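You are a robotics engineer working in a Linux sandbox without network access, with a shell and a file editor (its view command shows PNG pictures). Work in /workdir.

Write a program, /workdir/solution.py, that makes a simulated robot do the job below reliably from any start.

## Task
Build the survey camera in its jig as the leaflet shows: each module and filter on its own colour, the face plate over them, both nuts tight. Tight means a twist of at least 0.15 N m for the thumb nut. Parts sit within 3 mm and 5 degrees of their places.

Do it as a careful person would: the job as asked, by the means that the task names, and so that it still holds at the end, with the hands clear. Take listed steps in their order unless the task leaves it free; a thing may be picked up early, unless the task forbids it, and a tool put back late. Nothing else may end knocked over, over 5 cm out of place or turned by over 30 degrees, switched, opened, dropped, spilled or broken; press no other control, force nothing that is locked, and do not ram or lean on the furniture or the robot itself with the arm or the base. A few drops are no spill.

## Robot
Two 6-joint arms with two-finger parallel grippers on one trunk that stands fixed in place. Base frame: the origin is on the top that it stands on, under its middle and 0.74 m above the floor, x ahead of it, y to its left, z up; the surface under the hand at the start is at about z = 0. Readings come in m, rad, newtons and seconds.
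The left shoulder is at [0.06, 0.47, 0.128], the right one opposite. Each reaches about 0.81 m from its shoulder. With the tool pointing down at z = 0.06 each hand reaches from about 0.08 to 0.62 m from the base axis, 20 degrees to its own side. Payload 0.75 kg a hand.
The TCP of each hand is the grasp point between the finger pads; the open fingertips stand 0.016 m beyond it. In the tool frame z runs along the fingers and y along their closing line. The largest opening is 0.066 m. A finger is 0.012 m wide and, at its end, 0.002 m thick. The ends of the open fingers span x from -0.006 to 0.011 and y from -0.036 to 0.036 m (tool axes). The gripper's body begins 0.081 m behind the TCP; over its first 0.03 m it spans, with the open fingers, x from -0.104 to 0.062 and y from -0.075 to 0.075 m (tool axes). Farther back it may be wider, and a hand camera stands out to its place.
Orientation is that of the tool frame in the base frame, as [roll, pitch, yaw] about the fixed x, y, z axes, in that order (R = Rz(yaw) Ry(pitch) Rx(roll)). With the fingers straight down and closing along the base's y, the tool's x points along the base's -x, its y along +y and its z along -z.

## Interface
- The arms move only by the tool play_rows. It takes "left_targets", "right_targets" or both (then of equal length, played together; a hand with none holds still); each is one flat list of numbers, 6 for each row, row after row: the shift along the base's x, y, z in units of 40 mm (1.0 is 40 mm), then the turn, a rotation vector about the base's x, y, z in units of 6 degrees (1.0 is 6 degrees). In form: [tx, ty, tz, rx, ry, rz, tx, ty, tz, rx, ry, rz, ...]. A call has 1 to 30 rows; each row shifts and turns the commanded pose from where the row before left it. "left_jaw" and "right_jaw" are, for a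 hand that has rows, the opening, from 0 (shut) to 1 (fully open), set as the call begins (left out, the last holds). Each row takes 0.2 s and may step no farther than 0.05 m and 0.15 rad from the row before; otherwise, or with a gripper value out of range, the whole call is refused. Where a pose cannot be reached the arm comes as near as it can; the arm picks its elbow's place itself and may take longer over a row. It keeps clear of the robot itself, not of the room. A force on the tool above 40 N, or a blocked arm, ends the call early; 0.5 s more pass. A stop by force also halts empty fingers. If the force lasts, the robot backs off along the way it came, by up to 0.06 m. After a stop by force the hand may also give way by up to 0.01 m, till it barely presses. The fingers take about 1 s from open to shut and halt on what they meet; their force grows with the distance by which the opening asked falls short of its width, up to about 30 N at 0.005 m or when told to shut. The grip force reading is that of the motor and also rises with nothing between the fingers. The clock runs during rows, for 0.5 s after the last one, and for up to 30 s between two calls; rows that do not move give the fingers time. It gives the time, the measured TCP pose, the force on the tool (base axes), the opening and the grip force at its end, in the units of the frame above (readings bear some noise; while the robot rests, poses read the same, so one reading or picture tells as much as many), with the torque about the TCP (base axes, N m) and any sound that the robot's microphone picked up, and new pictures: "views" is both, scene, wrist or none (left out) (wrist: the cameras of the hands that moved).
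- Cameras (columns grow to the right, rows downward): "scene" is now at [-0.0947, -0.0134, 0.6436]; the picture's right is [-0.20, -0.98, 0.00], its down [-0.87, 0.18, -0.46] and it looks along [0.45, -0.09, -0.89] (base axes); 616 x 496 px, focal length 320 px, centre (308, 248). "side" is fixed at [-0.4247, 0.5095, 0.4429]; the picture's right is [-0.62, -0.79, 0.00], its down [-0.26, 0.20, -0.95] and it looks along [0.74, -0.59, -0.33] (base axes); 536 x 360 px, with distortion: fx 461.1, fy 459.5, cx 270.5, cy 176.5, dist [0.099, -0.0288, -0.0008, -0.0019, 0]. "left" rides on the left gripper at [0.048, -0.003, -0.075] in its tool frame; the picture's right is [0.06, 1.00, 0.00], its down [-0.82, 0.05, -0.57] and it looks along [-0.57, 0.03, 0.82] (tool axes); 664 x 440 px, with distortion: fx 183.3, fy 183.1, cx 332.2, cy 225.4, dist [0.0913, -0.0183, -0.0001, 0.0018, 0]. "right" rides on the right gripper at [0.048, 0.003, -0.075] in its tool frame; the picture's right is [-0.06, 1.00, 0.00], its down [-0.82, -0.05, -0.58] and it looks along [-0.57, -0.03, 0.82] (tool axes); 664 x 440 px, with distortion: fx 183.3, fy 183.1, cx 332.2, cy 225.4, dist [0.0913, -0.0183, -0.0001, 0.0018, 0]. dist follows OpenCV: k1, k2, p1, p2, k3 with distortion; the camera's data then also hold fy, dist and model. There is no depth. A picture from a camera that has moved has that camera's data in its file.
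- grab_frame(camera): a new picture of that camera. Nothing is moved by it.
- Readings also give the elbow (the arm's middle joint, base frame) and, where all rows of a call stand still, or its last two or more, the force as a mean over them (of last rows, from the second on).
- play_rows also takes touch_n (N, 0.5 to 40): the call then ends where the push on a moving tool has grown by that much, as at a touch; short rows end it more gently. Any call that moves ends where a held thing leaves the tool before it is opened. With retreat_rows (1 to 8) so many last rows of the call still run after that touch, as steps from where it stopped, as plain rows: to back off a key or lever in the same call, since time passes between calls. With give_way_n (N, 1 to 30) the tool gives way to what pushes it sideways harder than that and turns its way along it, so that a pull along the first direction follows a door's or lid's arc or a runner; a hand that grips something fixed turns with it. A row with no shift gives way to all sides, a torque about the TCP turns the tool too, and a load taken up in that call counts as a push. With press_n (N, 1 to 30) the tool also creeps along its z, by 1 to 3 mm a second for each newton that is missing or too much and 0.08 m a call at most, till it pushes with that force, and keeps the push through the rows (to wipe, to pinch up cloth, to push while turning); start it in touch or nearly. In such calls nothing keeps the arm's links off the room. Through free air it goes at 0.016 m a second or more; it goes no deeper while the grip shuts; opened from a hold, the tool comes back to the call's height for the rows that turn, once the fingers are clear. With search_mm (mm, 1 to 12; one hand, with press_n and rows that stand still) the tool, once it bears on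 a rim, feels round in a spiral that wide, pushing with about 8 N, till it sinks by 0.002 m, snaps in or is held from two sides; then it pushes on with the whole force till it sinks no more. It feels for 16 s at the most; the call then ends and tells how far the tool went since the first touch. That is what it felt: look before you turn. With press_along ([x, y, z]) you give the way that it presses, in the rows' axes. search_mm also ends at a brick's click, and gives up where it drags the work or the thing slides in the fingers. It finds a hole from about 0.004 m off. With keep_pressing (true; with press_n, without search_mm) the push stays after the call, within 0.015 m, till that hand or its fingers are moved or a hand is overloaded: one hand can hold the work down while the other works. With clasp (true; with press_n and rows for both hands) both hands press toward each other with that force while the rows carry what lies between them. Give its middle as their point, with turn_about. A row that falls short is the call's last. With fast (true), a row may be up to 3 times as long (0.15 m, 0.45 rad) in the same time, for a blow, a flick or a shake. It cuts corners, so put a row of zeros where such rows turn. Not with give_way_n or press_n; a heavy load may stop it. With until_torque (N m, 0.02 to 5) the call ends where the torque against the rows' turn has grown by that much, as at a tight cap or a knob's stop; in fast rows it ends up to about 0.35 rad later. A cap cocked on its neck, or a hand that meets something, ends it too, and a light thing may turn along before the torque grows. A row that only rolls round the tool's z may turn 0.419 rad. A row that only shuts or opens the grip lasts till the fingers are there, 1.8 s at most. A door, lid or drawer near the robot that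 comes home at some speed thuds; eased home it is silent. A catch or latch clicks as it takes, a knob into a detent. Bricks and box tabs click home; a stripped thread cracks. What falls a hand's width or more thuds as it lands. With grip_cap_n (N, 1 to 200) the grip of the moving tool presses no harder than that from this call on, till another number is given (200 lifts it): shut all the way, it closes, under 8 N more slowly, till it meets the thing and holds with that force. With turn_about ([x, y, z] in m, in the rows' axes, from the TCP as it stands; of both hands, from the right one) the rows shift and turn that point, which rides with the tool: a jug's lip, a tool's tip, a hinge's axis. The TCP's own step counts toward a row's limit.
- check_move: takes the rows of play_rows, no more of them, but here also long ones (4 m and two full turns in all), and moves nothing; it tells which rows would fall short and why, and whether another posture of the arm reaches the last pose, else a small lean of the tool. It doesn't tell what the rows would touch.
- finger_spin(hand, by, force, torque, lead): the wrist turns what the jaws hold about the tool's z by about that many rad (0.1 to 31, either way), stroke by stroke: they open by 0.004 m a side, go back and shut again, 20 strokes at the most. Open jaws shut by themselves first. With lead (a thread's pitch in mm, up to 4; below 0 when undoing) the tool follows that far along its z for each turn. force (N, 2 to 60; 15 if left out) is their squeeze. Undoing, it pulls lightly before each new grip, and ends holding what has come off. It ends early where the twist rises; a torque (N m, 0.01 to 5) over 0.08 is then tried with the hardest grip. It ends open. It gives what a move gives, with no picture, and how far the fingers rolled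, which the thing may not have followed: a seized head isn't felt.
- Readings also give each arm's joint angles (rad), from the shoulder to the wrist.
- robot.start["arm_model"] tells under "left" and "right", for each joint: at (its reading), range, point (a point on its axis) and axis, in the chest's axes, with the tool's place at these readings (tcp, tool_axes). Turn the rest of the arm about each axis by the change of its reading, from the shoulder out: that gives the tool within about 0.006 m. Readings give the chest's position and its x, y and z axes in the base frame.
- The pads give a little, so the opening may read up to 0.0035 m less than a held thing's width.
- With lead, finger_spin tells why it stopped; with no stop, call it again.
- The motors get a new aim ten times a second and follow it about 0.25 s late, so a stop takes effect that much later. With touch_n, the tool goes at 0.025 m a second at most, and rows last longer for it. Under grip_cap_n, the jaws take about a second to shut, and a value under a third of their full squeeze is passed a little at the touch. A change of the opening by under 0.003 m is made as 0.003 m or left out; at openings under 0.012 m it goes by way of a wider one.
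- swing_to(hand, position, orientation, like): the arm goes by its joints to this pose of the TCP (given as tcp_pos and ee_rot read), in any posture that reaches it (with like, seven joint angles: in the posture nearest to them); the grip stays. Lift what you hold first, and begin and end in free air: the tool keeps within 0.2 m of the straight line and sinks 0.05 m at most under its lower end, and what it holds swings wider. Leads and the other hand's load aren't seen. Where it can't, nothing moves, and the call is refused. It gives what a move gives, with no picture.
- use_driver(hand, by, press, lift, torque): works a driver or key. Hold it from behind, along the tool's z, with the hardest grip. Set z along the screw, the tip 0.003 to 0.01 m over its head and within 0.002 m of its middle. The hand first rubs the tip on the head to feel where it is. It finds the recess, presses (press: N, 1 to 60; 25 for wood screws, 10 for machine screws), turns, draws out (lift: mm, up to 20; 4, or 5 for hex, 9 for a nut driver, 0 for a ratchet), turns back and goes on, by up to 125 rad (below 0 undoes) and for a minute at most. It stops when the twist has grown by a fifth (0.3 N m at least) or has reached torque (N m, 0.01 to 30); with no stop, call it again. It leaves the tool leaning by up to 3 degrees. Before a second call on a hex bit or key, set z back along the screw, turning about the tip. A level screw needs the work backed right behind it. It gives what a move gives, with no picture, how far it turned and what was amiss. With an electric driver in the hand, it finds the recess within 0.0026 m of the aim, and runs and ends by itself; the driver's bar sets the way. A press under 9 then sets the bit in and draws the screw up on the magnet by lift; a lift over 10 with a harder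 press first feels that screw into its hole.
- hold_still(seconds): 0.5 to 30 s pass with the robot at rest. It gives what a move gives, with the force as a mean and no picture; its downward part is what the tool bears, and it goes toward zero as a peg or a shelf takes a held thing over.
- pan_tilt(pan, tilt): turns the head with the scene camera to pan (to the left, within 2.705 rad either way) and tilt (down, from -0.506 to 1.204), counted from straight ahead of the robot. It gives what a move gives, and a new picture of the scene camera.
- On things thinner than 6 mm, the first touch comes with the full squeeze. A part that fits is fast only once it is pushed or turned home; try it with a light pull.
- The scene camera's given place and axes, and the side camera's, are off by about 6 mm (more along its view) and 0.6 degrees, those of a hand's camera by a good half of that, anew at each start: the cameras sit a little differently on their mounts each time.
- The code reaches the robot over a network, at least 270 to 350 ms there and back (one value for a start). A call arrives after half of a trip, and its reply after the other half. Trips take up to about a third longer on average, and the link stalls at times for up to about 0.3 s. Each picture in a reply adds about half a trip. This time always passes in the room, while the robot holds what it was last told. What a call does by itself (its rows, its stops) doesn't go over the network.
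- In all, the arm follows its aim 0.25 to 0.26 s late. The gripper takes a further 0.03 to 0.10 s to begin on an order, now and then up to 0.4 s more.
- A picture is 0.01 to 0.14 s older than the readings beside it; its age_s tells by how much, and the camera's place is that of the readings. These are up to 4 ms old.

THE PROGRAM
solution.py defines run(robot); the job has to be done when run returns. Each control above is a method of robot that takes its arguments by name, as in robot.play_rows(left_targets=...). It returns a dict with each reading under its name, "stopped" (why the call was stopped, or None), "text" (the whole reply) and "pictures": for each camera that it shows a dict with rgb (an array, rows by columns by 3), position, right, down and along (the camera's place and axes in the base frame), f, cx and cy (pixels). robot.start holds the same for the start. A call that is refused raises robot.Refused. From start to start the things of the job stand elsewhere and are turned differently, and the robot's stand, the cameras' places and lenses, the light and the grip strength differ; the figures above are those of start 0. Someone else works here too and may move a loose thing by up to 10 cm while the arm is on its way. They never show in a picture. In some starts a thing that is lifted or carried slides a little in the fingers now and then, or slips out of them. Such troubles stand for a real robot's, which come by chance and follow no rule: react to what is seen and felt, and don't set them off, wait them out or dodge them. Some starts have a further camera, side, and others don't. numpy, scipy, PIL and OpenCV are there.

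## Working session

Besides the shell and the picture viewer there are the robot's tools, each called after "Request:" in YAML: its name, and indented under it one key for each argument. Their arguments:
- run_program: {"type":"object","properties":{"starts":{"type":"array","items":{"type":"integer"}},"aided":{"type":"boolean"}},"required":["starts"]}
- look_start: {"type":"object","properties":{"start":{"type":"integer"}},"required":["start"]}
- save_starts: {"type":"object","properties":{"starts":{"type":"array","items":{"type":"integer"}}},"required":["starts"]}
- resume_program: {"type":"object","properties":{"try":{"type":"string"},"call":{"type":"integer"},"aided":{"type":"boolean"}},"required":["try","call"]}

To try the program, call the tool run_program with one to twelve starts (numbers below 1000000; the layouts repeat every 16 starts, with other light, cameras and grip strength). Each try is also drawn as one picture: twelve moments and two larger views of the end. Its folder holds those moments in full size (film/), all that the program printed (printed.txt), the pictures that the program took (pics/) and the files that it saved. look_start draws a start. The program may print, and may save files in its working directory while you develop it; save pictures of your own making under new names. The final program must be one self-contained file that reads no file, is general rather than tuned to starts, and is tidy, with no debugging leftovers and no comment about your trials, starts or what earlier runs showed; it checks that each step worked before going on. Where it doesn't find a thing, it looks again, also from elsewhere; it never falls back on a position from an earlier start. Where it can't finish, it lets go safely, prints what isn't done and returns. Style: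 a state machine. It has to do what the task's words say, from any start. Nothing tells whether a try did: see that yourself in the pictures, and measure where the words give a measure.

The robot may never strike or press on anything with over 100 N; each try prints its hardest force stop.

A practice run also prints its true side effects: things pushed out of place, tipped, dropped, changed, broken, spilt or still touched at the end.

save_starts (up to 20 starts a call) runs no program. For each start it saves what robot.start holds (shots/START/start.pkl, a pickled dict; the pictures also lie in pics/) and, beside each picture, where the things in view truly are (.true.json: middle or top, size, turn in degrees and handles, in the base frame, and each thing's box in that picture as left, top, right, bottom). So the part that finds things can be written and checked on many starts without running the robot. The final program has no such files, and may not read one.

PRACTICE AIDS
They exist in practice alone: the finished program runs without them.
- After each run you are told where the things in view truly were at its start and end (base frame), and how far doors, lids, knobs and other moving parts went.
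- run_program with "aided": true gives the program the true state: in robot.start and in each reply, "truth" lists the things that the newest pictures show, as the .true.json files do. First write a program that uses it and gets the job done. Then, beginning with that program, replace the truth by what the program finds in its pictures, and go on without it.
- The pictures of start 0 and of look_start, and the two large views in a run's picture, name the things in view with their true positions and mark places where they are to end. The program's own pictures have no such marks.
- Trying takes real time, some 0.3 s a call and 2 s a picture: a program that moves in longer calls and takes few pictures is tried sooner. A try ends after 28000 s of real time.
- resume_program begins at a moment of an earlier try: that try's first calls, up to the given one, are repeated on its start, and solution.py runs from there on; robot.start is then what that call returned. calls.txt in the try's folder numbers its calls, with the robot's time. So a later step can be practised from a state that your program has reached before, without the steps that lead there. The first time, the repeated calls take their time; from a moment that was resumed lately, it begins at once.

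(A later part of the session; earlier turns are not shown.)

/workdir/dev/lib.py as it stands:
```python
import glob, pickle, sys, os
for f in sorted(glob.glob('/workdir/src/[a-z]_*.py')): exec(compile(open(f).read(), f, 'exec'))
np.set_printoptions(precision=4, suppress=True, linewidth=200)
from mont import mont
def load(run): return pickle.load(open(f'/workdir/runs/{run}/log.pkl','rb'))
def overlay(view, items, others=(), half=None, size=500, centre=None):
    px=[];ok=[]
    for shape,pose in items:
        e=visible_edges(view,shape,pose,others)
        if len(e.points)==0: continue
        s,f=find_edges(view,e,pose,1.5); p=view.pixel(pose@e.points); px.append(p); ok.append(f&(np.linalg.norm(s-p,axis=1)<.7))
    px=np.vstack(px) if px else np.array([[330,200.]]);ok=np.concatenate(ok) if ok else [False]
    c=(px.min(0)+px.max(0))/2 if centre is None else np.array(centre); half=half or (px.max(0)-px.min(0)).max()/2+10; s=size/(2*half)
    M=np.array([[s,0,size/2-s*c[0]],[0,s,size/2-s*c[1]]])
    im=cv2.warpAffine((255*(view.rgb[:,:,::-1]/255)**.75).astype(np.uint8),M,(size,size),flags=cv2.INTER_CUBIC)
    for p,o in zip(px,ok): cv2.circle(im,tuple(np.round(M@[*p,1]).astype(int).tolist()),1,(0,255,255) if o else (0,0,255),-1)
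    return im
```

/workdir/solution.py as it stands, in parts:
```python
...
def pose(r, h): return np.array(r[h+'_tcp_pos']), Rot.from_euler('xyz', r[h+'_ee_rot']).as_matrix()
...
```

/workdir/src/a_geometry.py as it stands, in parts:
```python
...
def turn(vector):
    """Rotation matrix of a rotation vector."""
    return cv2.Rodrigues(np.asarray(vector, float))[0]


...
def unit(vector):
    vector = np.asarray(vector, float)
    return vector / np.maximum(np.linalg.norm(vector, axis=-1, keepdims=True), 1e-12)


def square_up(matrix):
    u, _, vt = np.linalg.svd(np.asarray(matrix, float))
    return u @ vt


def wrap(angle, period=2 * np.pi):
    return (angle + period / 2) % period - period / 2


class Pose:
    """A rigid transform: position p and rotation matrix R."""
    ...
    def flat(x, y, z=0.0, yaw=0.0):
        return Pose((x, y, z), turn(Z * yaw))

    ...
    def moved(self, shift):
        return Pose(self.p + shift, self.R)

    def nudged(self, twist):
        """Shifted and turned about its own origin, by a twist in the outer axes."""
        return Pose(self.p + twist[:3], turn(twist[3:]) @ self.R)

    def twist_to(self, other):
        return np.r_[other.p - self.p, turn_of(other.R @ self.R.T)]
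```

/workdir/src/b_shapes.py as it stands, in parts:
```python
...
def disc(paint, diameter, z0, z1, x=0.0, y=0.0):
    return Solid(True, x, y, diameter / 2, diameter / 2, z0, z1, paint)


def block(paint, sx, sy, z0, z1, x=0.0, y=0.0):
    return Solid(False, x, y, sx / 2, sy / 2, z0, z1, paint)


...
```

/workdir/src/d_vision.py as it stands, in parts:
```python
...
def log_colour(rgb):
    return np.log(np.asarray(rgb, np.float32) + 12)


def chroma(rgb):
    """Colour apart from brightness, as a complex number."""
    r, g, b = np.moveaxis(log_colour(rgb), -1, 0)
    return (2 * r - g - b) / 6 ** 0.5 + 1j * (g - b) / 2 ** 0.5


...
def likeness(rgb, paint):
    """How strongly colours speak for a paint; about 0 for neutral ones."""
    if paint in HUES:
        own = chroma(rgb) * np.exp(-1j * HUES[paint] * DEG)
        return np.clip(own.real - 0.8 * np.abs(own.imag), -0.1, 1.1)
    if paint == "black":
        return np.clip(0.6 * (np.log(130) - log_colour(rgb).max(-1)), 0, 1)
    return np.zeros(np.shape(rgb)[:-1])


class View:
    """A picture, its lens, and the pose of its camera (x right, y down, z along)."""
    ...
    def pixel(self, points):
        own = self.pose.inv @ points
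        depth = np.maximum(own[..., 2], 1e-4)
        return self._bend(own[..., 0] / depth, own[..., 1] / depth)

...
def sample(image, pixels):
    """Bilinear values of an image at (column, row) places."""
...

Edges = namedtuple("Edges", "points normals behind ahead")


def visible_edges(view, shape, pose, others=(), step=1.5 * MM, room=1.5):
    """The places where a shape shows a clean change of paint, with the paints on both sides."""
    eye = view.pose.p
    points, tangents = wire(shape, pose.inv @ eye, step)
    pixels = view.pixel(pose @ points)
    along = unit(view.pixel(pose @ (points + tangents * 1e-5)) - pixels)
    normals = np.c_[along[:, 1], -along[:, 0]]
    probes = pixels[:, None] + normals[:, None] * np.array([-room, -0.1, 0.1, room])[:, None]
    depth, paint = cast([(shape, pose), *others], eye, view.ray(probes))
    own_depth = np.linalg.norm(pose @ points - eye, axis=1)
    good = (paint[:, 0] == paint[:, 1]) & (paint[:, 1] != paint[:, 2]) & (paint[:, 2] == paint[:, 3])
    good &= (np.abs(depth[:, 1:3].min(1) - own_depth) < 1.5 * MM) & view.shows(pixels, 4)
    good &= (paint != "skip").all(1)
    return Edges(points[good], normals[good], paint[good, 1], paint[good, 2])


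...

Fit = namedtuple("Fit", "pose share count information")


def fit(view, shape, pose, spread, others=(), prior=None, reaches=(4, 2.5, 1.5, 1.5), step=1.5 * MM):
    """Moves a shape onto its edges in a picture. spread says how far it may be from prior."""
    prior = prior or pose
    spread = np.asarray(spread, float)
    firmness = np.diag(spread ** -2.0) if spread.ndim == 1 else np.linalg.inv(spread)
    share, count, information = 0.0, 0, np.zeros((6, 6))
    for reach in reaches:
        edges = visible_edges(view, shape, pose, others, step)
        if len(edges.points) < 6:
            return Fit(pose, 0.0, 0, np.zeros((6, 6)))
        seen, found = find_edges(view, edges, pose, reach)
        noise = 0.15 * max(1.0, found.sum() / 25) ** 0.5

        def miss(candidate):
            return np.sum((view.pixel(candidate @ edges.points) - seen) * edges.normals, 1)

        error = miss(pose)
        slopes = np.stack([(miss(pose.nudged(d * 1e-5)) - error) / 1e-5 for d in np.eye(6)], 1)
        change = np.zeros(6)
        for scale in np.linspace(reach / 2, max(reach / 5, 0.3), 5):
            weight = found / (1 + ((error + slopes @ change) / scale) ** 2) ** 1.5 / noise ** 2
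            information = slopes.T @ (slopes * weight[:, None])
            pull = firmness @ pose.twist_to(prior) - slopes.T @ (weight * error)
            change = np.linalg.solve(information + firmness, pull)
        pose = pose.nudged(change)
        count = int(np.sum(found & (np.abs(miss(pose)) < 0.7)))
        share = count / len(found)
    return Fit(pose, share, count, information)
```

View /workdir/view/a.png

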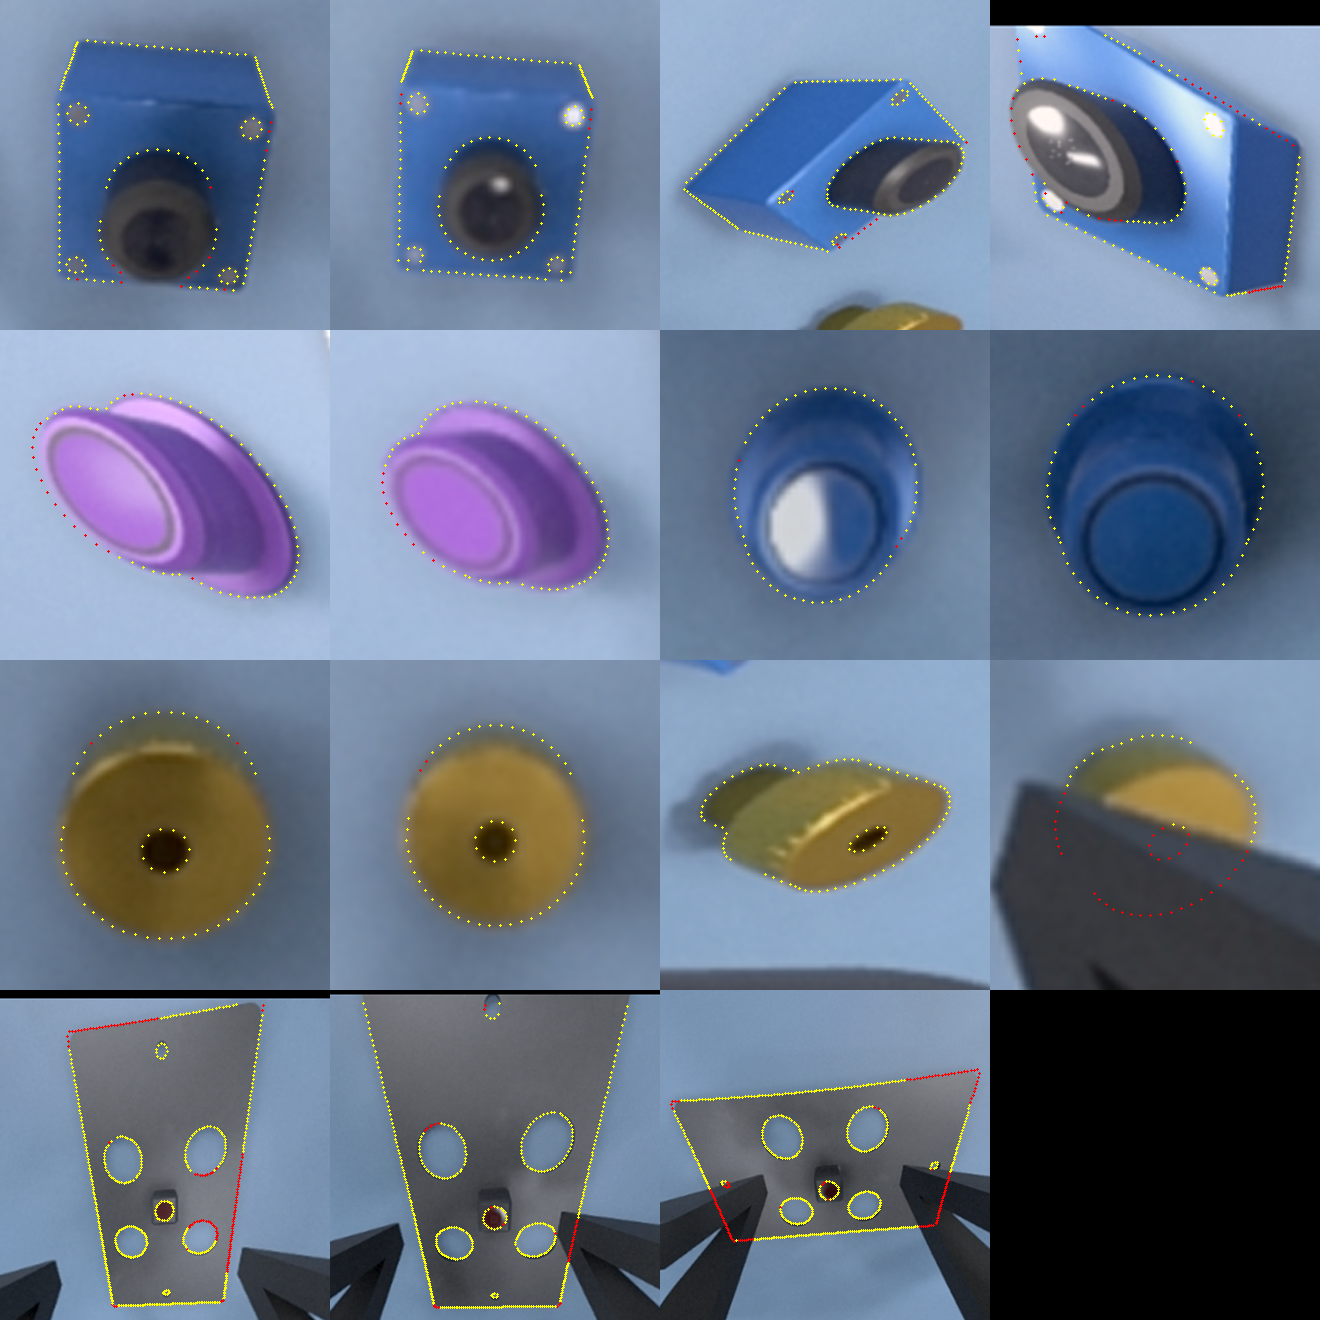

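```bash
cd /workdir/src; cat > c_parts.py <<'EOF'

COLOURS = ("red", "green", "blue", "purple")
CORNERS = ((1, 1), (1, -1), (-1, 1), (-1, -1))
PITCH = 25 * MM            # pockets lie this far from the housing's middle, along both axes
STUD = 68 * MM             # and the studs this far along its y
RIM = 30 * MM              # heights above the table
FLOOR = 16 * MM
POST_TOP = 46 * MM
STUD_TOP = 55 * MM
BODY = 28 * MM             # height of a module without its lens barrel
SHEET = 3 * MM             # thickness of the face plate


def housing_shape(frames):
    shape = [block("white", 100 * MM, 100 * MM, 8 * MM, RIM)]
    for (i, j), colour in zip(CORNERS, frames):
        shape.append(block(colour, 39.6 * MM, 39.6 * MM, RIM, RIM + FILM, i * PITCH, j * PITCH))
        shape.append(block("hole", 31.2 * MM, 31.2 * MM, FLOOR, RIM + 2 * FILM, i * PITCH, j * PITCH))
    for side in (-1, 1):
        shape.append(disc("white", 14 * MM, 8 * MM, POST_TOP, 0, side * STUD))
        shape.append(disc("skip", 5 * MM, POST_TOP, STUD_TOP, 0, side * STUD))
    return shape


def module_shape(colour):
    screws = [disc("white", 2.9 * MM, BODY, BODY + FILM, i * 12.2 * MM, j * 12.2 * MM) for i, j in CORNERS]
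    return [block(colour, 30 * MM, 30 * MM, 0, BODY), disc("black", 16 * MM, BODY, 38.5 * MM), *screws]


def filter_shape(colour):
    return [disc(colour, 29 * MM, 0, 2 * MM), disc(colour, 22 * MM, 2 * MM, 16 * MM),
            disc(colour, 19 * MM, 16 * MM, 18 * MM)]


def plate_shape():
    shape = [block("black", 156 * MM, 92 * MM, 0, SHEET), block("black", 14 * MM, 14 * MM, SHEET, 25 * MM),
             disc("red", 10.8 * MM, 25 * MM, 25 * MM + FILM)]
    shape += [disc("hole", 23.6 * MM, -FILM, SHEET + FILM, i * PITCH, j * PITCH) for i, j in CORNERS]
    return shape + [disc("hole", 6 * MM, -FILM, SHEET + FILM, i * STUD, 0) for i in (-1, 1)]


def nut_shape():
    return [disc("gold", 24 * MM, 10 * MM, 21.8 * MM), disc("gold", 14 * MM, 0, 10 * MM),
            disc("black", 5.5 * MM, 21.8 * MM, 21.8 * MM + FILM)]

EOF
python3 - <<'EOF'
import re
s=open('d_vision.py').read()
s=s.replace('''        return np.clip(0.6 * (np.log(130) - log_colour(rgb).max(-1)), 0, 1)''','''        return np.clip(0.6 * (np.log(200) - log_colour(rgb).max(-1)) - 0.6 * np.abs(chroma(rgb)), -0.3, 1.2)''')
s=s.replace('''    good &= (paint != "skip").all(1)
''','''    good &= (paint != "skip").all(1) & ~np.isin(paint, ("white", "")).all(1)
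''')
s=s.replace('''def fit(view, shape, pose, spread, others=(), prior=None, reaches=(4, 2.5, 1.5, 1.5), step=1.5 * MM):
    """Moves a shape onto its edges in a picture. spread says how far it may be from prior."""''','''def fit(view, shape, pose, spread, others=(), prior=None, reaches=(4, 2.5, 1.5, 1.5), step=1.5 * MM):
    """Moves a shape (or given edges) onto a picture. spread says how far it may lie from prior."""''')
s=s.replace('''        edges = visible_edges(view, shape, pose, others, step)
        if len''','''        edges = shape if isinstance(shape, Edges) else visible_edges(view, shape, pose, others, step)
        if len''')
s=s.replace('''def fit(view''','''def slide_search(view, shape, pose, radius, others=(), yaws=(0.0,), stride=2 * MM, axes=(X, Y)):
    """The shift along two axes, and the turn about the upright, that best lay a shape on the picture."""
    grid = np.arange(-radius, radius + 1e-9, stride)
    shifts = grid[:, None, None] * axes[0] + grid[None, :, None] * axes[1]
    shifts = shifts[np.linalg.norm(shifts, axis=2) <= radius + 1e-9]
    soft = cv2.GaussianBlur(view.rgb, (0, 0), 1.0)
    maps, best = {}, (-np.inf, pose)
    for yaw in yaws:
        turned = Pose(pose.p, turn(Z * yaw) @ pose.R)
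        edges = shape if isinstance(shape, Edges) else visible_edges(view, shape, turned, others, 2 * MM)
        if len(edges.points) < 6:
            continue
        edges = Edges(*(field[::max(1, len(edges.points) // 90)] for field in edges))
        pixels = view.pixel((turned @ edges.points)[:, None] + shifts)
        drop = np.zeros(pixels.shape[:2])
        for paint in set(edges.behind) | set(edges.ahead):
            if paint not in maps:
                maps[paint] = likeness(soft, paint)
            for side, sign in ((edges.behind, 1), (edges.ahead, -1)):
                rows = side == paint
                across = 2.0 * edges.normals[rows, None]
                drop[rows] += sign * (sample(maps[paint], pixels[rows] - across) - sample(maps[paint], pixels[rows] + across))
        score = np.tanh(drop / 0.3).mean(0)
        if score.max() > best[0]:
            best = (score.max(), turned.moved(shifts[score.argmax()]))
    return best[1], best[0]


def fit(view''')
s=s.replace('''Fit = namedtuple("Fit", "pose share count information")


''','').replace('''Edges = namedtuple("Edges", "points normals behind ahead")''','''Edges = namedtuple("Edges", "points normals behind ahead")
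Fit = namedtuple("Fit", "pose share count information")''')
open('d_vision.py','w').write(s)
EOF
cat > e_arm.py <<'EOF'

# ----------------------------------------------------------------------------- the arms

JOINTS = [0, 1, 3, 4, 5, 6]          # the readings list a seventh, fixed joint
DOWN = np.diag([-1.0, 1.0, -1.0])
OPENING = 66 * MM
TIP = np.array([3.6, 0, 16]) * MM    # middle of the fingertips' end in the tool frame
PLAY = np.array([3.5, 19, 7, 2.5, 4, 4]) * 1e-3      # half of each joint's friction band, rad
ENCODER = 0.5e-3                     # noise of a joint reading, rad
# Expected size of an arm's errors: joint zeros, sag per metre of lever, its stand, its camera's mount.
ERROR_SIZES = np.r_[[0.04] * 6, [0.025] * 6, [0.012, 0.012, 0.004, 0.005, 0.005, 0.01], [0.004] * 3, [0.007] * 3]


def twist_map(lever):
    """Carries a twist about one point over to a point that lies lever away from it."""
    matrix = np.eye(6)
    matrix[:3, 3:] = np.cross(np.eye(3), lever).T
    return matrix


def finger_edges(view, opening):
    """The outline of the two fingertips, in the tool frame, as the hand's camera sees it."""
    points, normals = [], []
    for side in (-1, 1):
        front = np.array([8.65 * MM, side * opening / 2, TIP[2]])
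        back = np.array([-1.45 * MM, side * opening / 2, TIP[2]])
        outer, inner = np.array([0.19, side * 0.485, -1]), np.array([-0.354, side * 0.099, -1])
        lines = ((0.8 * front + 0.2 * back, 0.2 * front + 0.8 * back, -side),
                 (front + side * MM * Y + outer * 3 * MM, front + side * MM * Y + outer * 22 * MM, side),
                 (back + inner * 2 * MM, back + inner * 25 * MM, -side))
        for a, b, sign in lines:
            along = unit(view.pixel(b) - view.pixel(a))
            points.append(np.linspace(a, b, 14))
            normals.append(np.tile(sign * np.array([along[1], -along[0]]), (14, 1)))
    count = 14 * len(points)
    return Edges(np.vstack(points), np.vstack(normals), np.full(count, "black"), np.full(count, ""))


class Chain:
    """The joints of one arm, and its errors as far as they are known."""

    def __init__(self, start, side):
        model = start["arm_model"][side]
        chest = Pose(start["chest position"], square_up(np.array(start["chest axes"]).T))
        self.rest = np.array(model["at"])[JOINTS]
        self.limits = np.array(model["range"])[JOINTS]
        self.points = chest @ np.array(model["point"])[JOINTS]
        self.axes = unit(np.array(model["axis"])[JOINTS] @ chest.R.T)
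        self.tool = chest @ Pose(model["tcp"], square_up(np.array(model["tool_axes"]).T))
        self.shoulder = self.points[1]
        self.errors = np.zeros(len(ERROR_SIZES))

    def nominal(self, q):
        """Tool pose and Jacobian as the robot itself reckons them."""
        link, points, axes = Pose(), [], []
        for point, axis, angle in zip(self.points, self.axes, q - self.rest):
            points.append(link @ point)
            axes.append(link.R @ axis)
            R = turn(axis * angle)
            link = link @ Pose(point - R @ point, R)
        tool = link @ self.tool
        return tool, np.vstack([np.cross(axes, tool.p - np.array(points)).T, np.array(axes).T])

    def actual(self, q):
        """Tool pose and Jacobian with the errors taken in."""
        lever = -self.nominal(q)[1][2]
        tool, jacobian = self.nominal(q + self.errors[:6] + self.errors[6:12] * lever)
        stand = Pose(self.shoulder).nudged(self.errors[12:18]) @ Pose(-self.shoulder)
        return stand @ tool, jacobian

    @staticmethod
    def solve(forward, target, q):
        """Joint angles that bring forward to target, or None."""
        q = np.array(q, float)
        for _ in range(30):
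            tool, jacobian = forward(q)
            miss = tool.twist_to(target)
            if np.abs(miss).max() < 2e-5:
                return q
            change = np.linalg.solve(jacobian.T @ jacobian + 1e-6 * np.eye(6), jacobian.T @ miss)
            q += change * min(1.0, 0.5 / np.abs(change).max())
        return None

    def reach(self, target):
        """Joint angles, elbow up and well inside their ranges, for a true tool pose; or None."""
        wrist = target.p - 0.2 * target.R[:, 2] - self.shoulder
        share = np.linalg.norm(wrist) / 0.606
        if not 0.27 < share < 0.99:
            return None
        heading = np.arctan2(wrist[1], wrist[0])
        bend = 2 * np.arccos(share)
        rise = np.arctan2(wrist[2], np.hypot(*wrist[:2]))
        q = np.array([heading * np.sign(self.axes[0, 2]), 1.37 - rise - bend / 2, bend + 0.2, 0, 1.3, 0])
        guess, jacobian = self.actual(q)
        q[5] = wrap(guess.yaw - target.yaw) * -np.sign(jacobian[5, 5])
        q = self.solve(self.actual, target, q)
        if q is None:
            return None
        q[5] = wrap(q[5])
        inside = np.all(q > self.limits[:, 0] + 0.12) and np.all(q < self.limits[:, 1] - 0.12)
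        return q if inside and q[2] > 0.48 and q[4] > 0.3 and abs(q[3]) < 1.3 else None


class Arm:
    """One arm: its readings, its camera, and moves that allow for the friction of its joints."""

    def __init__(self, robot, side):
        self.robot, self.side = robot, side
        self.chain = Chain(robot.start, side)
        self.read(robot.start)
        self.aim = self.q.copy()                 # the joints' command
        self.sag = np.zeros(6)                   # command minus reading, in the middle of the friction band
        given = View(robot.start["pictures"].get(side) or robot.grab_frame(camera=side)["pictures"][side])
        self.given_mount = self.chain.nominal(self.q)[0].inv @ given.pose
        self.sightings = []                      # (joints, camera pose, information) from the housing
        self.finger_fit = None
        self.view = None

    # readings and calibration

    def read(self, reply):
        self.reply = reply
        q = np.array(reply[self.side + "_joint angles"])[JOINTS]
        told = Pose(reply[self.side + "_tcp_pos"], Rotation.from_euler("xyz", reply[self.side + "_ee_rot"]).as_matrix())
        tool, jacobian = self.chain.nominal(q)
        weight = np.array([3.0] * 3 + [1.0] * 3)
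        scaled = jacobian * weight[:, None]
        self.q = q + np.linalg.solve(scaled.T @ scaled + 0.3 * np.eye(6), scaled.T @ (weight * tool.twist_to(told)))
        self.width = reply[self.side + "_grip_width"]
        if self.side in (reply.get("pictures") or {}):
            self.view = View(reply["pictures"][self.side])

    @property
    def tool(self):
        return self.chain.actual(self.q)[0]

    @property
    def mount(self):
        return self.given_mount.nudged(self.chain.errors[18:])

    def look(self):
        self.read(self.robot.grab_frame(camera=self.side))
        self.view.pose = self.tool @ self.mount
        return self.view

    def sight_fingers(self, pictures):
        """Finds where the camera sits on the hand from pictures of the open fingers."""
        view = View(self.reply["pictures"][self.side], self.mount)
        view.rgb = np.median(pictures, 0).astype(np.float32)
        edges = finger_edges(view, self.width)
        start = slide_search(view, edges, Pose(), 10 * MM, stride=MM)[0]
        found = fit(view, edges, start, [0.005] * 3 + [0.01] * 3, prior=Pose(), reaches=(6, 4, 3, 2, 1.5))
        if found.share > 0.6:
            carry = np.linalg.inv(twist_map(view.pose.p - found.pose.p))
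            self.finger_fit = (found.pose.inv @ view.pose, carry.T @ found.information @ carry)
        return found.share > 0.6

    def sight_housing(self, view, found, housing):
        """Takes a fit of the housing as a measurement of the camera's pose."""
        camera = housing @ found.pose.inv @ view.pose
        carry = np.linalg.inv(twist_map(view.pose.p - found.pose.p))
        self.sightings.append((self.q.copy(), camera, carry.T @ found.information @ carry))
        self.calibrate()

    def calibrate(self):
        chain = self.chain
        for _ in range(3):
            normal = np.diag(ERROR_SIZES ** -2.0)
            pull = -normal @ chain.errors
            for q, seen, information in self.sightings:
                tool, jacobian = chain.actual(q)
                camera = tool @ self.mount
                joints = twist_map(camera.p - tool.p) @ jacobian
                slopes = np.hstack([joints, joints * -jacobian[2], twist_map(camera.p - chain.shoulder),
                                    np.kron(np.eye(2), tool.R)])
                scatter = joints @ joints.T * (1.5 * ENCODER) ** 2 + np.diag([0.1 * MM] * 3 + [1e-3] * 3) ** 2
                weight = information @ np.linalg.inv(np.eye(6) + scatter @ information)
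                normal += slopes.T @ weight @ slopes
                pull += slopes.T @ weight @ camera.twist_to(seen)
            if self.finger_fit:
                seen, information = self.finger_fit
                normal[18:, 18:] += information
                pull[18:] += information @ self.mount.twist_to(seen)
            chain.errors = chain.errors + np.linalg.solve(normal, pull)

    # moves

    def play(self, aims, jaw=None, **options):
        """Runs the joints' command through a list of aims, one row each."""
        poses = [self.chain.nominal(q)[0] for q in [self.aim, *aims]]
        scale = np.array([0.04] * 3 + [6 * DEG] * 3)
        rows = [a.twist_to(b) / scale for a, b in zip(poses, poses[1:])]
        if jaw is not None:
            options[self.side + "_jaw"] = float(np.clip(jaw / OPENING, 0, 1))
        for first in range(0, len(rows), 30):
            options[self.side + "_targets"] = np.ravel(rows[first:first + 30]).tolist()
            self.read(self.robot.play_rows(**options))
            if self.reply["stopped"]:
                self.aim = self.q + self.sag
                return False
        self.aim = np.array(aims[-1])
        return True

    def follow(self, path, jaw=None, pace=1.0, **options):
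        """Leads the joints along a path of wanted readings, each pulled through its friction band."""
        before, aims, last = self.q.copy(), [], self.aim
        way = np.zeros(6)
        for a, b in zip([before, *path], path):
            way = np.where(np.abs(b - a) > 0.4e-3, np.sign(b - a), way)
            goal = b + self.sag + way * PLAY
            step = self.chain.nominal(last)[0].twist_to(self.chain.nominal(goal)[0])
            count = int(np.ceil(max(np.linalg.norm(step[:3]) / 0.035, np.linalg.norm(step[3:]) / 0.13, 1e-6) / pace))
            aims += [last + (goal - last) * (k + 1) / count for k in range(count)]
            last = goal
        if not self.play(aims + [last] * 3 + [path[-1] + self.sag], jaw, **options):
            return False
        lag = last - self.q
        went = way * (self.q - before) > 1.5e-3
        self.sag = np.where(went, lag - way * PLAY, np.clip(self.sag, lag - PLAY, lag + PLAY))
        return True

    def line(self, target, jaw=None, pace=1.0, **options):
        """A straight move of the tool to a true pose."""
        start, path, q = self.tool, [], self.q
        twist = start.twist_to(target)
        count = int(np.ceil(max(np.linalg.norm(twist[:3]) / 0.02, np.linalg.norm(twist[3:]) / 0.12, 1e-6) / pace))
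        for k in range(count):
            q = Chain.solve(self.chain.actual, start.nudged(twist * (k + 1) / count), q)
            if q is None:
                return False
            path.append(q)
        return self.follow(path, jaw, **options)

    def settle(self, target, tolerance=0.5 * MM, point=TIP, tries=6):
        """Corrects the tool until a point that rides with it is at its place."""
        for _ in range(tries):
            tool = self.tool
            miss = target @ point - tool @ point
            if max(np.hypot(*miss[:2]), abs(miss[2]) / 2, np.linalg.norm(tool.twist_to(target)[3:]) * 0.04) < tolerance:
                return True
            if not self.line(target):
                return False
        return False

EOF
cd /workdir; cat > dev/logwrap.py <<'EOF'

import pickle
np.set_printoptions(precision=3, suppress=True, linewidth=200)
LOG = []
def say(*a): print(*a, file=open('say.txt', 'a'))
def save(): pickle.dump(LOG, open('log.pkl', 'wb'))
def truth(r, name): return [t for t in r['truth'] if t['name'] == name]
EOF
cat > dev/e4.py <<'EOF'
def run(robot):
    try: go(robot)
    finally: save()
def tp(x,y,z,yaw=0,tilt=0): return Pose((x,y,z), turn(Z*yaw*DEG)@turn(-Y*tilt*DEG)@DOWN)
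def go(robot):
    H = np.array(truth(robot.start, 'camera housing')[0]['centre']); H = Pose.flat(H[0], H[1])
    A = {h: Arm(robot, h) for h in ('left', 'right')}
    for h, s in (('left', 1), ('right', -1)): A[h].follow([A[h].chain.reach(tp(.3, .47*s, .22))])
    h, s = ('left', 1) if H.p[1] > 0 else ('right', -1)
    a = A[h]; shape = housing_shape(('blue', 'green', 'red', 'purple')); pics = []
    for yaw in (-150, -80, 0, 50):
        d = turn(Z*yaw*s*DEG)@X
        q = a.chain.reach(tp(H.p[0]+d[0]*.025, H.p[1]+d[1]*.025+s*.01, .11, yaw*s))
        a.follow([q]); v = a.look(); pics.append(v.rgb)
        p, sc = slide_search(v, shape, H, .03 if not a.sightings else .012)
        f = fit(v, shape, p, [.02]*3+[.1]*3, reaches=(5, 4, 3, 2, 1.5, 1.5))
        say('cal', yaw, sc, f.share, f.count, H.twist_to(f.pose)*1000, (a.q-q)*1000)
        a.sight_housing(v, f, H); LOG.append(('cal', h, a.q.copy(), a.reply, f.pose.p, f.pose.R))
    say(a.sight_fingers(pics)); a.calibrate(); say(a.chain.errors*1000)
    rng = np.random.default_rng(0)
    for i in range(8):
        T = tp(H.p[0]+.02+rng.uniform(-.005, .005), H.p[1]+rng.uniform(-.02, .02), .085+rng.uniform(-.01, .01), rng.uniform(-10, 10))
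        for k in range(5):
            q0 = a.q.copy(); qd = Chain.solve(a.chain.actual, T, a.q)
            a.line(T); say(i, k, 'want', np.round((qd-q0)*1000, 1), 'qerr', np.round((a.q-qd)*1000, 1), 'sag', np.round(a.sag*1000), 'err', np.round(T.twist_to(a.tool)*1000, 1))
        for k in range(2):
            v = a.look(); f = fit(v, shape, H, [.02]*3+[.1]*3); true = H@f.pose.inv@a.tool
            say('   vision', f.share, np.round(T.twist_to(true)*1000, 2), 'read', np.round(T.twist_to(a.tool)*1000, 2), a.reply['time'])
            LOG.append(('srv', h, a.q.copy(), a.reply, f.pose.p, f.pose.R))
            if k == 0: robot.hold_still(seconds=3)
EOF
cat src/[a-e]_*.py dev/logwrap.py dev/e4.py > solution.py; cd dev; python3 - <<'EOF'
from lib import *
import time
st=pickle.load(open('/workdir/shots/4/start.pkl','rb'))
for h,s in(('left',1),('right',-1)):
    c=Chain(st,h)
    for yaw in (-150,-80,0,50,100,170):
        t=time.time(); print(h,yaw,c.reach(Pose((.288,.02,.11),turn(Z*yaw*s*DEG)@DOWN)),round(time.time()-t,3))
EOF
```

```text
left -150 [ 1.1021  0.5504  1.164  -0.0009  1.4275 -1.517 ] 0.003
left -80 [ 1.1019  0.5506  1.1636 -0.0003  1.4283 -0.2955] 0.001
left 0 [1.1017 0.5502 1.1643 0.0006 1.4277 1.1004] 0.001
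left 50 [1.1018 0.5499 1.1648 0.0006 1.4268 1.9732] 0.001
left 100 [1.1019 0.5498 1.165  0.0001 1.4262 2.8461] 0.001
left 170 [ 1.1021  0.5501  1.1645 -0.0008  1.4267 -2.2151] 0.001
right -150 [ 1.1354  0.7082  0.8871 -0.0008  1.5464 -1.483 ] 0.002
right -80 [ 1.1353  0.7087  0.8862 -0.0002  1.5475 -0.2614] 0.002
right 0 [1.1351 0.7085 0.8865 0.0007 1.5469 1.1347] 0.002
right 50 [1.1351 0.7081 0.8872 0.0007 1.5459 2.0073] 0.002
right 100 [1.1352 0.7078 0.8878 0.0002 1.5452 2.8801] 0.002
right 170 [ 1.1354  0.7079  0.8876 -0.0007  1.5456 -2.1811] 0.002
```

```bash
cd /workdir && ls -la . src dev runs && cat src/a_geometry.py src/b_shapes.py src/c_parts.py
```

```text
.:
total 68
drwxr-xr-x  9 agent agent  4096 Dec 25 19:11 .
drwxr-xr-x 22 root  root   4096 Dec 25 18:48 ..
drwxr-xr-x  2 agent agent  4096 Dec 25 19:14 dev
drwxr-xr-x  2 agent agent  4096 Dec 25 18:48 pics
drwxr-xr-x  8 agent agent  4096 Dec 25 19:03 runs
drwxr-xr-x 18 agent agent  4096 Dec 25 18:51 shots
-rw-r--r--  1 agent agent 30972 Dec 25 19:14 solution.py
drwxr-xr-x  2 agent agent  4096 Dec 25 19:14 src
drwxr-xr-x  3 agent agent  4096 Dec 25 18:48 start0
drwxr-xr-x  2 agent agent  4096 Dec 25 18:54 view

dev:
total 70480
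drwxr-xr-x 2 agent agent     4096 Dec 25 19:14 .
drwxr-xr-x 9 agent agent     4096 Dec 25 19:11 ..
-rw-r--r-- 1 agent agent     1822 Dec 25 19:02 base.py
-rw-r--r-- 1 agent agent  7015239 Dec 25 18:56 cams1.pkl
-rw-r--r-- 1 agent agent     3452 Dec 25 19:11 d1.py
-rw-r--r-- 1 agent agent     1934 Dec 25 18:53 e1.py
-rw-r--r-- 1 agent agent      758 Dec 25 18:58 e2.py
-rw-r--r-- 1 agent agent     1664 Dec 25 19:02 e3.py
-rw-r--r-- 1 agent agent     2009 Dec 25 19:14 e4.py
-rw-r--r-- 1 agent agent      540 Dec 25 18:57 k1.py
-rw-r--r-- 1 agent agent     8502 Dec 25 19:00 k2.npz
-rw-r--r-- 1 agent agent      960 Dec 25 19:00 k2.py
-rw-r--r-- 1 agent agent      861 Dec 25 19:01 k3.py
-rw-r--r-- 1 agent agent 65043360 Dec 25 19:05 k4.pkl
-rw-r--r-- 1 agent agent     1199 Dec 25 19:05 k4.py
-rw-r--r-- 1 agent agent     1567 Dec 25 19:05 k5.py
-rw-r--r-- 1 agent agent     1168 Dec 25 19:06 k6.py
-rw-r--r-- 1 agent agent     1074 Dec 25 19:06 k7.py
-rw-r--r-- 1 agent agent     3113 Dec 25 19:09 k8.py
-rw-r--r-- 1 agent agent     1280 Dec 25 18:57 kin.py
-rw-r--r-- 1 agent agent     1158 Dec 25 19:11 lib.py
-rw-r--r-- 1 agent agent      261 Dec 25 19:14 logwrap.py
-rw-r--r-- 1 agent agent     2913 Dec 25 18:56 m1.py
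-rw-r--r-- 1 agent agent     1002 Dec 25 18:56 m2.py
-rw-r--r-- 1 agent agent     1283 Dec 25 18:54 mont.py
-rw-r--r-- 1 agent agent     4345 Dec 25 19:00 vis.py

runs:
total 32
drwxr-xr-x 8 agent agent 4096 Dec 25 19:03 .
drwxr-xr-x 9 agent agent 4096 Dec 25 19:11 ..
drwxr-xr-x 3 agent agent 4096 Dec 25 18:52 002_start1
drwxr-xr-x 4 agent agent 4096 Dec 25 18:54 003_start1
drwxr-xr-x 4 agent agent 4096 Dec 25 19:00 004_start1
drwxr-xr-x 4 agent agent 4096 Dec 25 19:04 005_start0
drwxr-xr-x 4 agent agent 4096 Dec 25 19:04 005_start4
drwxr-xr-x 4 agent agent 4096 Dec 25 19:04 005_start7

src:
total 44
drwxr-xr-x 2 agent agent  4096 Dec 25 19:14 .
drwxr-xr-x 9 agent agent  4096 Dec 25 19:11 ..
-rw-r--r-- 1 agent agent  1967 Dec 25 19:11 a_geometry.py
-rw-r--r-- 1 agent agent  3816 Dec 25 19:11 b_shapes.py
-rw-r--r-- 1 agent agent  1994 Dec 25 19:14 c_parts.py
-rw-r--r-- 1 agent agent  9068 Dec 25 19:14 d_vision.py
-rw-r--r-- 1 agent agent 11857 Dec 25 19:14 e_arm.py
from collections import namedtuple

import cv2
import numpy as np
from scipy import ndimage
from scipy.spatial.transform import Rotation

# ----------------------------------------------------------------------------- geometry

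MM = 0.001
DEG = np.pi / 180
X, Y, Z = np.eye(3)


def turn(vector):
    """Rotation matrix of a rotation vector."""
    return cv2.Rodrigues(np.asarray(vector, float))[0]


def turn_of(matrix):
    """Rotation vector of a rotation matrix."""
    return Rotation.from_matrix(matrix).as_rotvec()


def unit(vector):
    vector = np.asarray(vector, float)
    return vector / np.maximum(np.linalg.norm(vector, axis=-1, keepdims=True), 1e-12)


def square_up(matrix):
    u, _, vt = np.linalg.svd(np.asarray(matrix, float))
    return u @ vt


def wrap(angle, period=2 * np.pi):
    return (angle + period / 2) % period - period / 2


class Pose:
    """A rigid transform: position p and rotation matrix R."""

    def __init__(self, p=(0, 0, 0), R=np.eye(3)):
        self.p, self.R = np.array(p, float), np.array(R, float)

    @staticmethod
    def flat(x, y, z=0.0, yaw=0.0):
        return Pose((x, y, z), turn(Z * yaw))

    def __matmul__(self, other):
        if isinstance(other, Pose):
            return Pose(self.p + self.R @ other.p, self.R @ other.R)
        return np.asarray(other, float) @ self.R.T + self.p

    @property
    def inv(self):
        return Pose(-self.R.T @ self.p, self.R.T)

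    @property
    def yaw(self):
        return np.arctan2(self.R[1, 0], self.R[0, 0])

    @property
    def lean(self):
        return np.arccos(np.clip(self.R[2, 2], -1, 1))

    def moved(self, shift):
        return Pose(self.p + shift, self.R)

    def nudged(self, twist):
        """Shifted and turned about its own origin, by a twist in the outer axes."""
        return Pose(self.p + twist[:3], turn(twist[3:]) @ self.R)

    def twist_to(self, other):
        return np.r_[other.p - self.p, turn_of(other.R @ self.R.T)]


# ----------------------------------------------------------------------------- shapes of the parts

# An upright cylinder or box. A solid painted "hole" is cut out of the first solid of its shape.
Solid = namedtuple("Solid", "round x y hx hy z0 z1 paint")
FILM = 0.02 * MM


def disc(paint, diameter, z0, z1, x=0.0, y=0.0):
    return Solid(True, x, y, diameter / 2, diameter / 2, z0, z1, paint)


def block(paint, sx, sy, z0, z1, x=0.0, y=0.0):
    return Solid(False, x, y, sx / 2, sy / 2, z0, z1, paint)


def span_inside(solid, eye, rays):
    """Where rays from eye enter and leave a solid (enter > leave for a miss)."""
    rays = np.where(np.abs(rays) < 1e-12, 1e-12, rays)
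    origin = eye - (solid.x, solid.y, 0)
    a = (np.array([-solid.hx, -solid.hy, solid.z0]) - origin) / rays
    b = (np.array([solid.hx, solid.hy, solid.z1]) - origin) / rays
    enter, leave = np.minimum(a, b).max(-1), np.maximum(a, b).min(-1)
    if solid.round:
        square = rays[..., 0] ** 2 + rays[..., 1] ** 2
        middle = -(rays[..., :2] @ origin[:2]) / square
        half = middle ** 2 - (origin[:2] @ origin[:2] - solid.hx ** 2) / square
        root = np.sqrt(np.maximum(half, 0))
        enter = np.maximum(enter, middle - root)
        leave = np.where(half > 0, np.minimum(leave, middle + root), -np.inf)
    return enter, leave


def cast(scene, eye, rays):
    """Distance and paint of the first thing on each ray; scene is a list of (shape, pose)."""
    depth = np.full(rays.shape[:-1], np.inf)
    paint = np.full(rays.shape[:-1], "", dtype="U8")
    for shape, pose in scene:
        own_eye, own_rays = pose.inv @ eye, rays @ pose.R
        holes = [span_inside(s, own_eye, own_rays) for s in shape if s.paint == "hole"]
        for solid in shape:
            if solid.paint == "hole":
                continue
            enter, leave = span_inside(solid, own_eye, own_rays)
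            for hole_in, hole_out in holes:
                enter = np.where((hole_in <= enter) & (enter < hole_out), hole_out, enter)
            hit = (enter < leave) & (enter > 0) & (enter < depth)
            depth[hit], paint[hit] = enter[hit], solid.paint
    return depth, paint


def wire(shape, eye, step):
    """Points and tangents along all lines of a shape that may show as edges from eye."""
    points, tangents = [], []

    def line(a, b):
        a, b = np.array(a), np.array(b)
        length = np.linalg.norm(b - a)
        margin = min(1.5 * MM, length / 4) / length
        share = np.linspace(margin, 1 - margin, max(2, int(length / step)))[:, None]
        points.append(a + (b - a) * share)
        tangents.append(np.tile((b - a) / length, (len(share), 1)))

    for s in shape:
        tall = s.z1 - s.z0 > 0.5 * MM
        levels = (s.z0, s.z1) if tall else (s.z1,)
        if s.round:
            angle = np.linspace(0, 2 * np.pi, max(8, int(2 * np.pi * s.hx / step)), endpoint=False)
            ring = np.c_[np.cos(angle), np.sin(angle), 0 * angle]
            for z in levels:
                points.append(ring * s.hx + (s.x, s.y, z))
                tangents.append(np.cross(Z, ring))
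            off = eye[:2] - (s.x, s.y)
            spread = np.arccos(min(1.0, s.hx / max(np.linalg.norm(off), 1e-9)))
            sides = np.arctan2(off[1], off[0]) + np.array([-spread, spread])
            posts = np.c_[s.x + s.hx * np.cos(sides), s.y + s.hx * np.sin(sides)]
        else:
            posts = np.array([(s.x + i * s.hx, s.y + j * s.hy) for i, j in ((1, 1), (-1, 1), (-1, -1), (1, -1))])
            for z in levels:
                for a, b in zip(posts, np.roll(posts, 1, 0)):
                    line((*a, z), (*b, z))
        if s.z1 - s.z0 > 4 * MM:
            for post in posts:
                line((*post, s.z0), (*post, s.z1))
    return np.vstack(points), np.vstack(tangents)


COLOURS = ("red", "green", "blue", "purple")
CORNERS = ((1, 1), (1, -1), (-1, 1), (-1, -1))
PITCH = 25 * MM            # pockets lie this far from the housing's middle, along both axes
STUD = 68 * MM             # and the studs this far along its y
RIM = 30 * MM              # heights above the table
FLOOR = 16 * MM
POST_TOP = 46 * MM
STUD_TOP = 55 * MM
BODY = 28 * MM             # height of a module without its lens barrel
SHEET = 3 * MM             # thickness of the face plate


def housing_shape(frames):
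    shape = [block("white", 100 * MM, 100 * MM, 8 * MM, RIM)]
    for (i, j), colour in zip(CORNERS, frames):
        shape.append(block(colour, 39.6 * MM, 39.6 * MM, RIM, RIM + FILM, i * PITCH, j * PITCH))
        shape.append(block("hole", 31.2 * MM, 31.2 * MM, FLOOR, RIM + 2 * FILM, i * PITCH, j * PITCH))
    for side in (-1, 1):
        shape.append(disc("white", 14 * MM, 8 * MM, POST_TOP, 0, side * STUD))
        shape.append(disc("skip", 5 * MM, POST_TOP, STUD_TOP, 0, side * STUD))
    return shape


def module_shape(colour):
    screws = [disc("white", 2.9 * MM, BODY, BODY + FILM, i * 12.2 * MM, j * 12.2 * MM) for i, j in CORNERS]
    return [block(colour, 30 * MM, 30 * MM, 0, BODY), disc("black", 16 * MM, BODY, 38.5 * MM), *screws]


def filter_shape(colour):
    return [disc(colour, 29 * MM, 0, 2 * MM), disc(colour, 22 * MM, 2 * MM, 16 * MM),
            disc(colour, 19 * MM, 16 * MM, 18 * MM)]


def plate_shape():
    shape = [block("black", 156 * MM, 92 * MM, 0, SHEET), block("black", 14 * MM, 14 * MM, SHEET, 25 * MM),
             disc("red", 10.8 * MM, 25 * MM, 25 * MM + FILM)]
    shape += [disc("hole", 23.6 * MM, -FILM, SHEET + FILM, i * PITCH, j * PITCH) for i, j in CORNERS]
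    return shape + [disc("hole", 6 * MM, -FILM, SHEET + FILM, i * STUD, 0) for i in (-1, 1)]


def nut_shape():
    return [disc("gold", 24 * MM, 10 * MM, 21.8 * MM), disc("gold", 14 * MM, 0, 10 * MM),
            disc("black", 5.5 * MM, 21.8 * MM, 21.8 * MM + FILM)]
```

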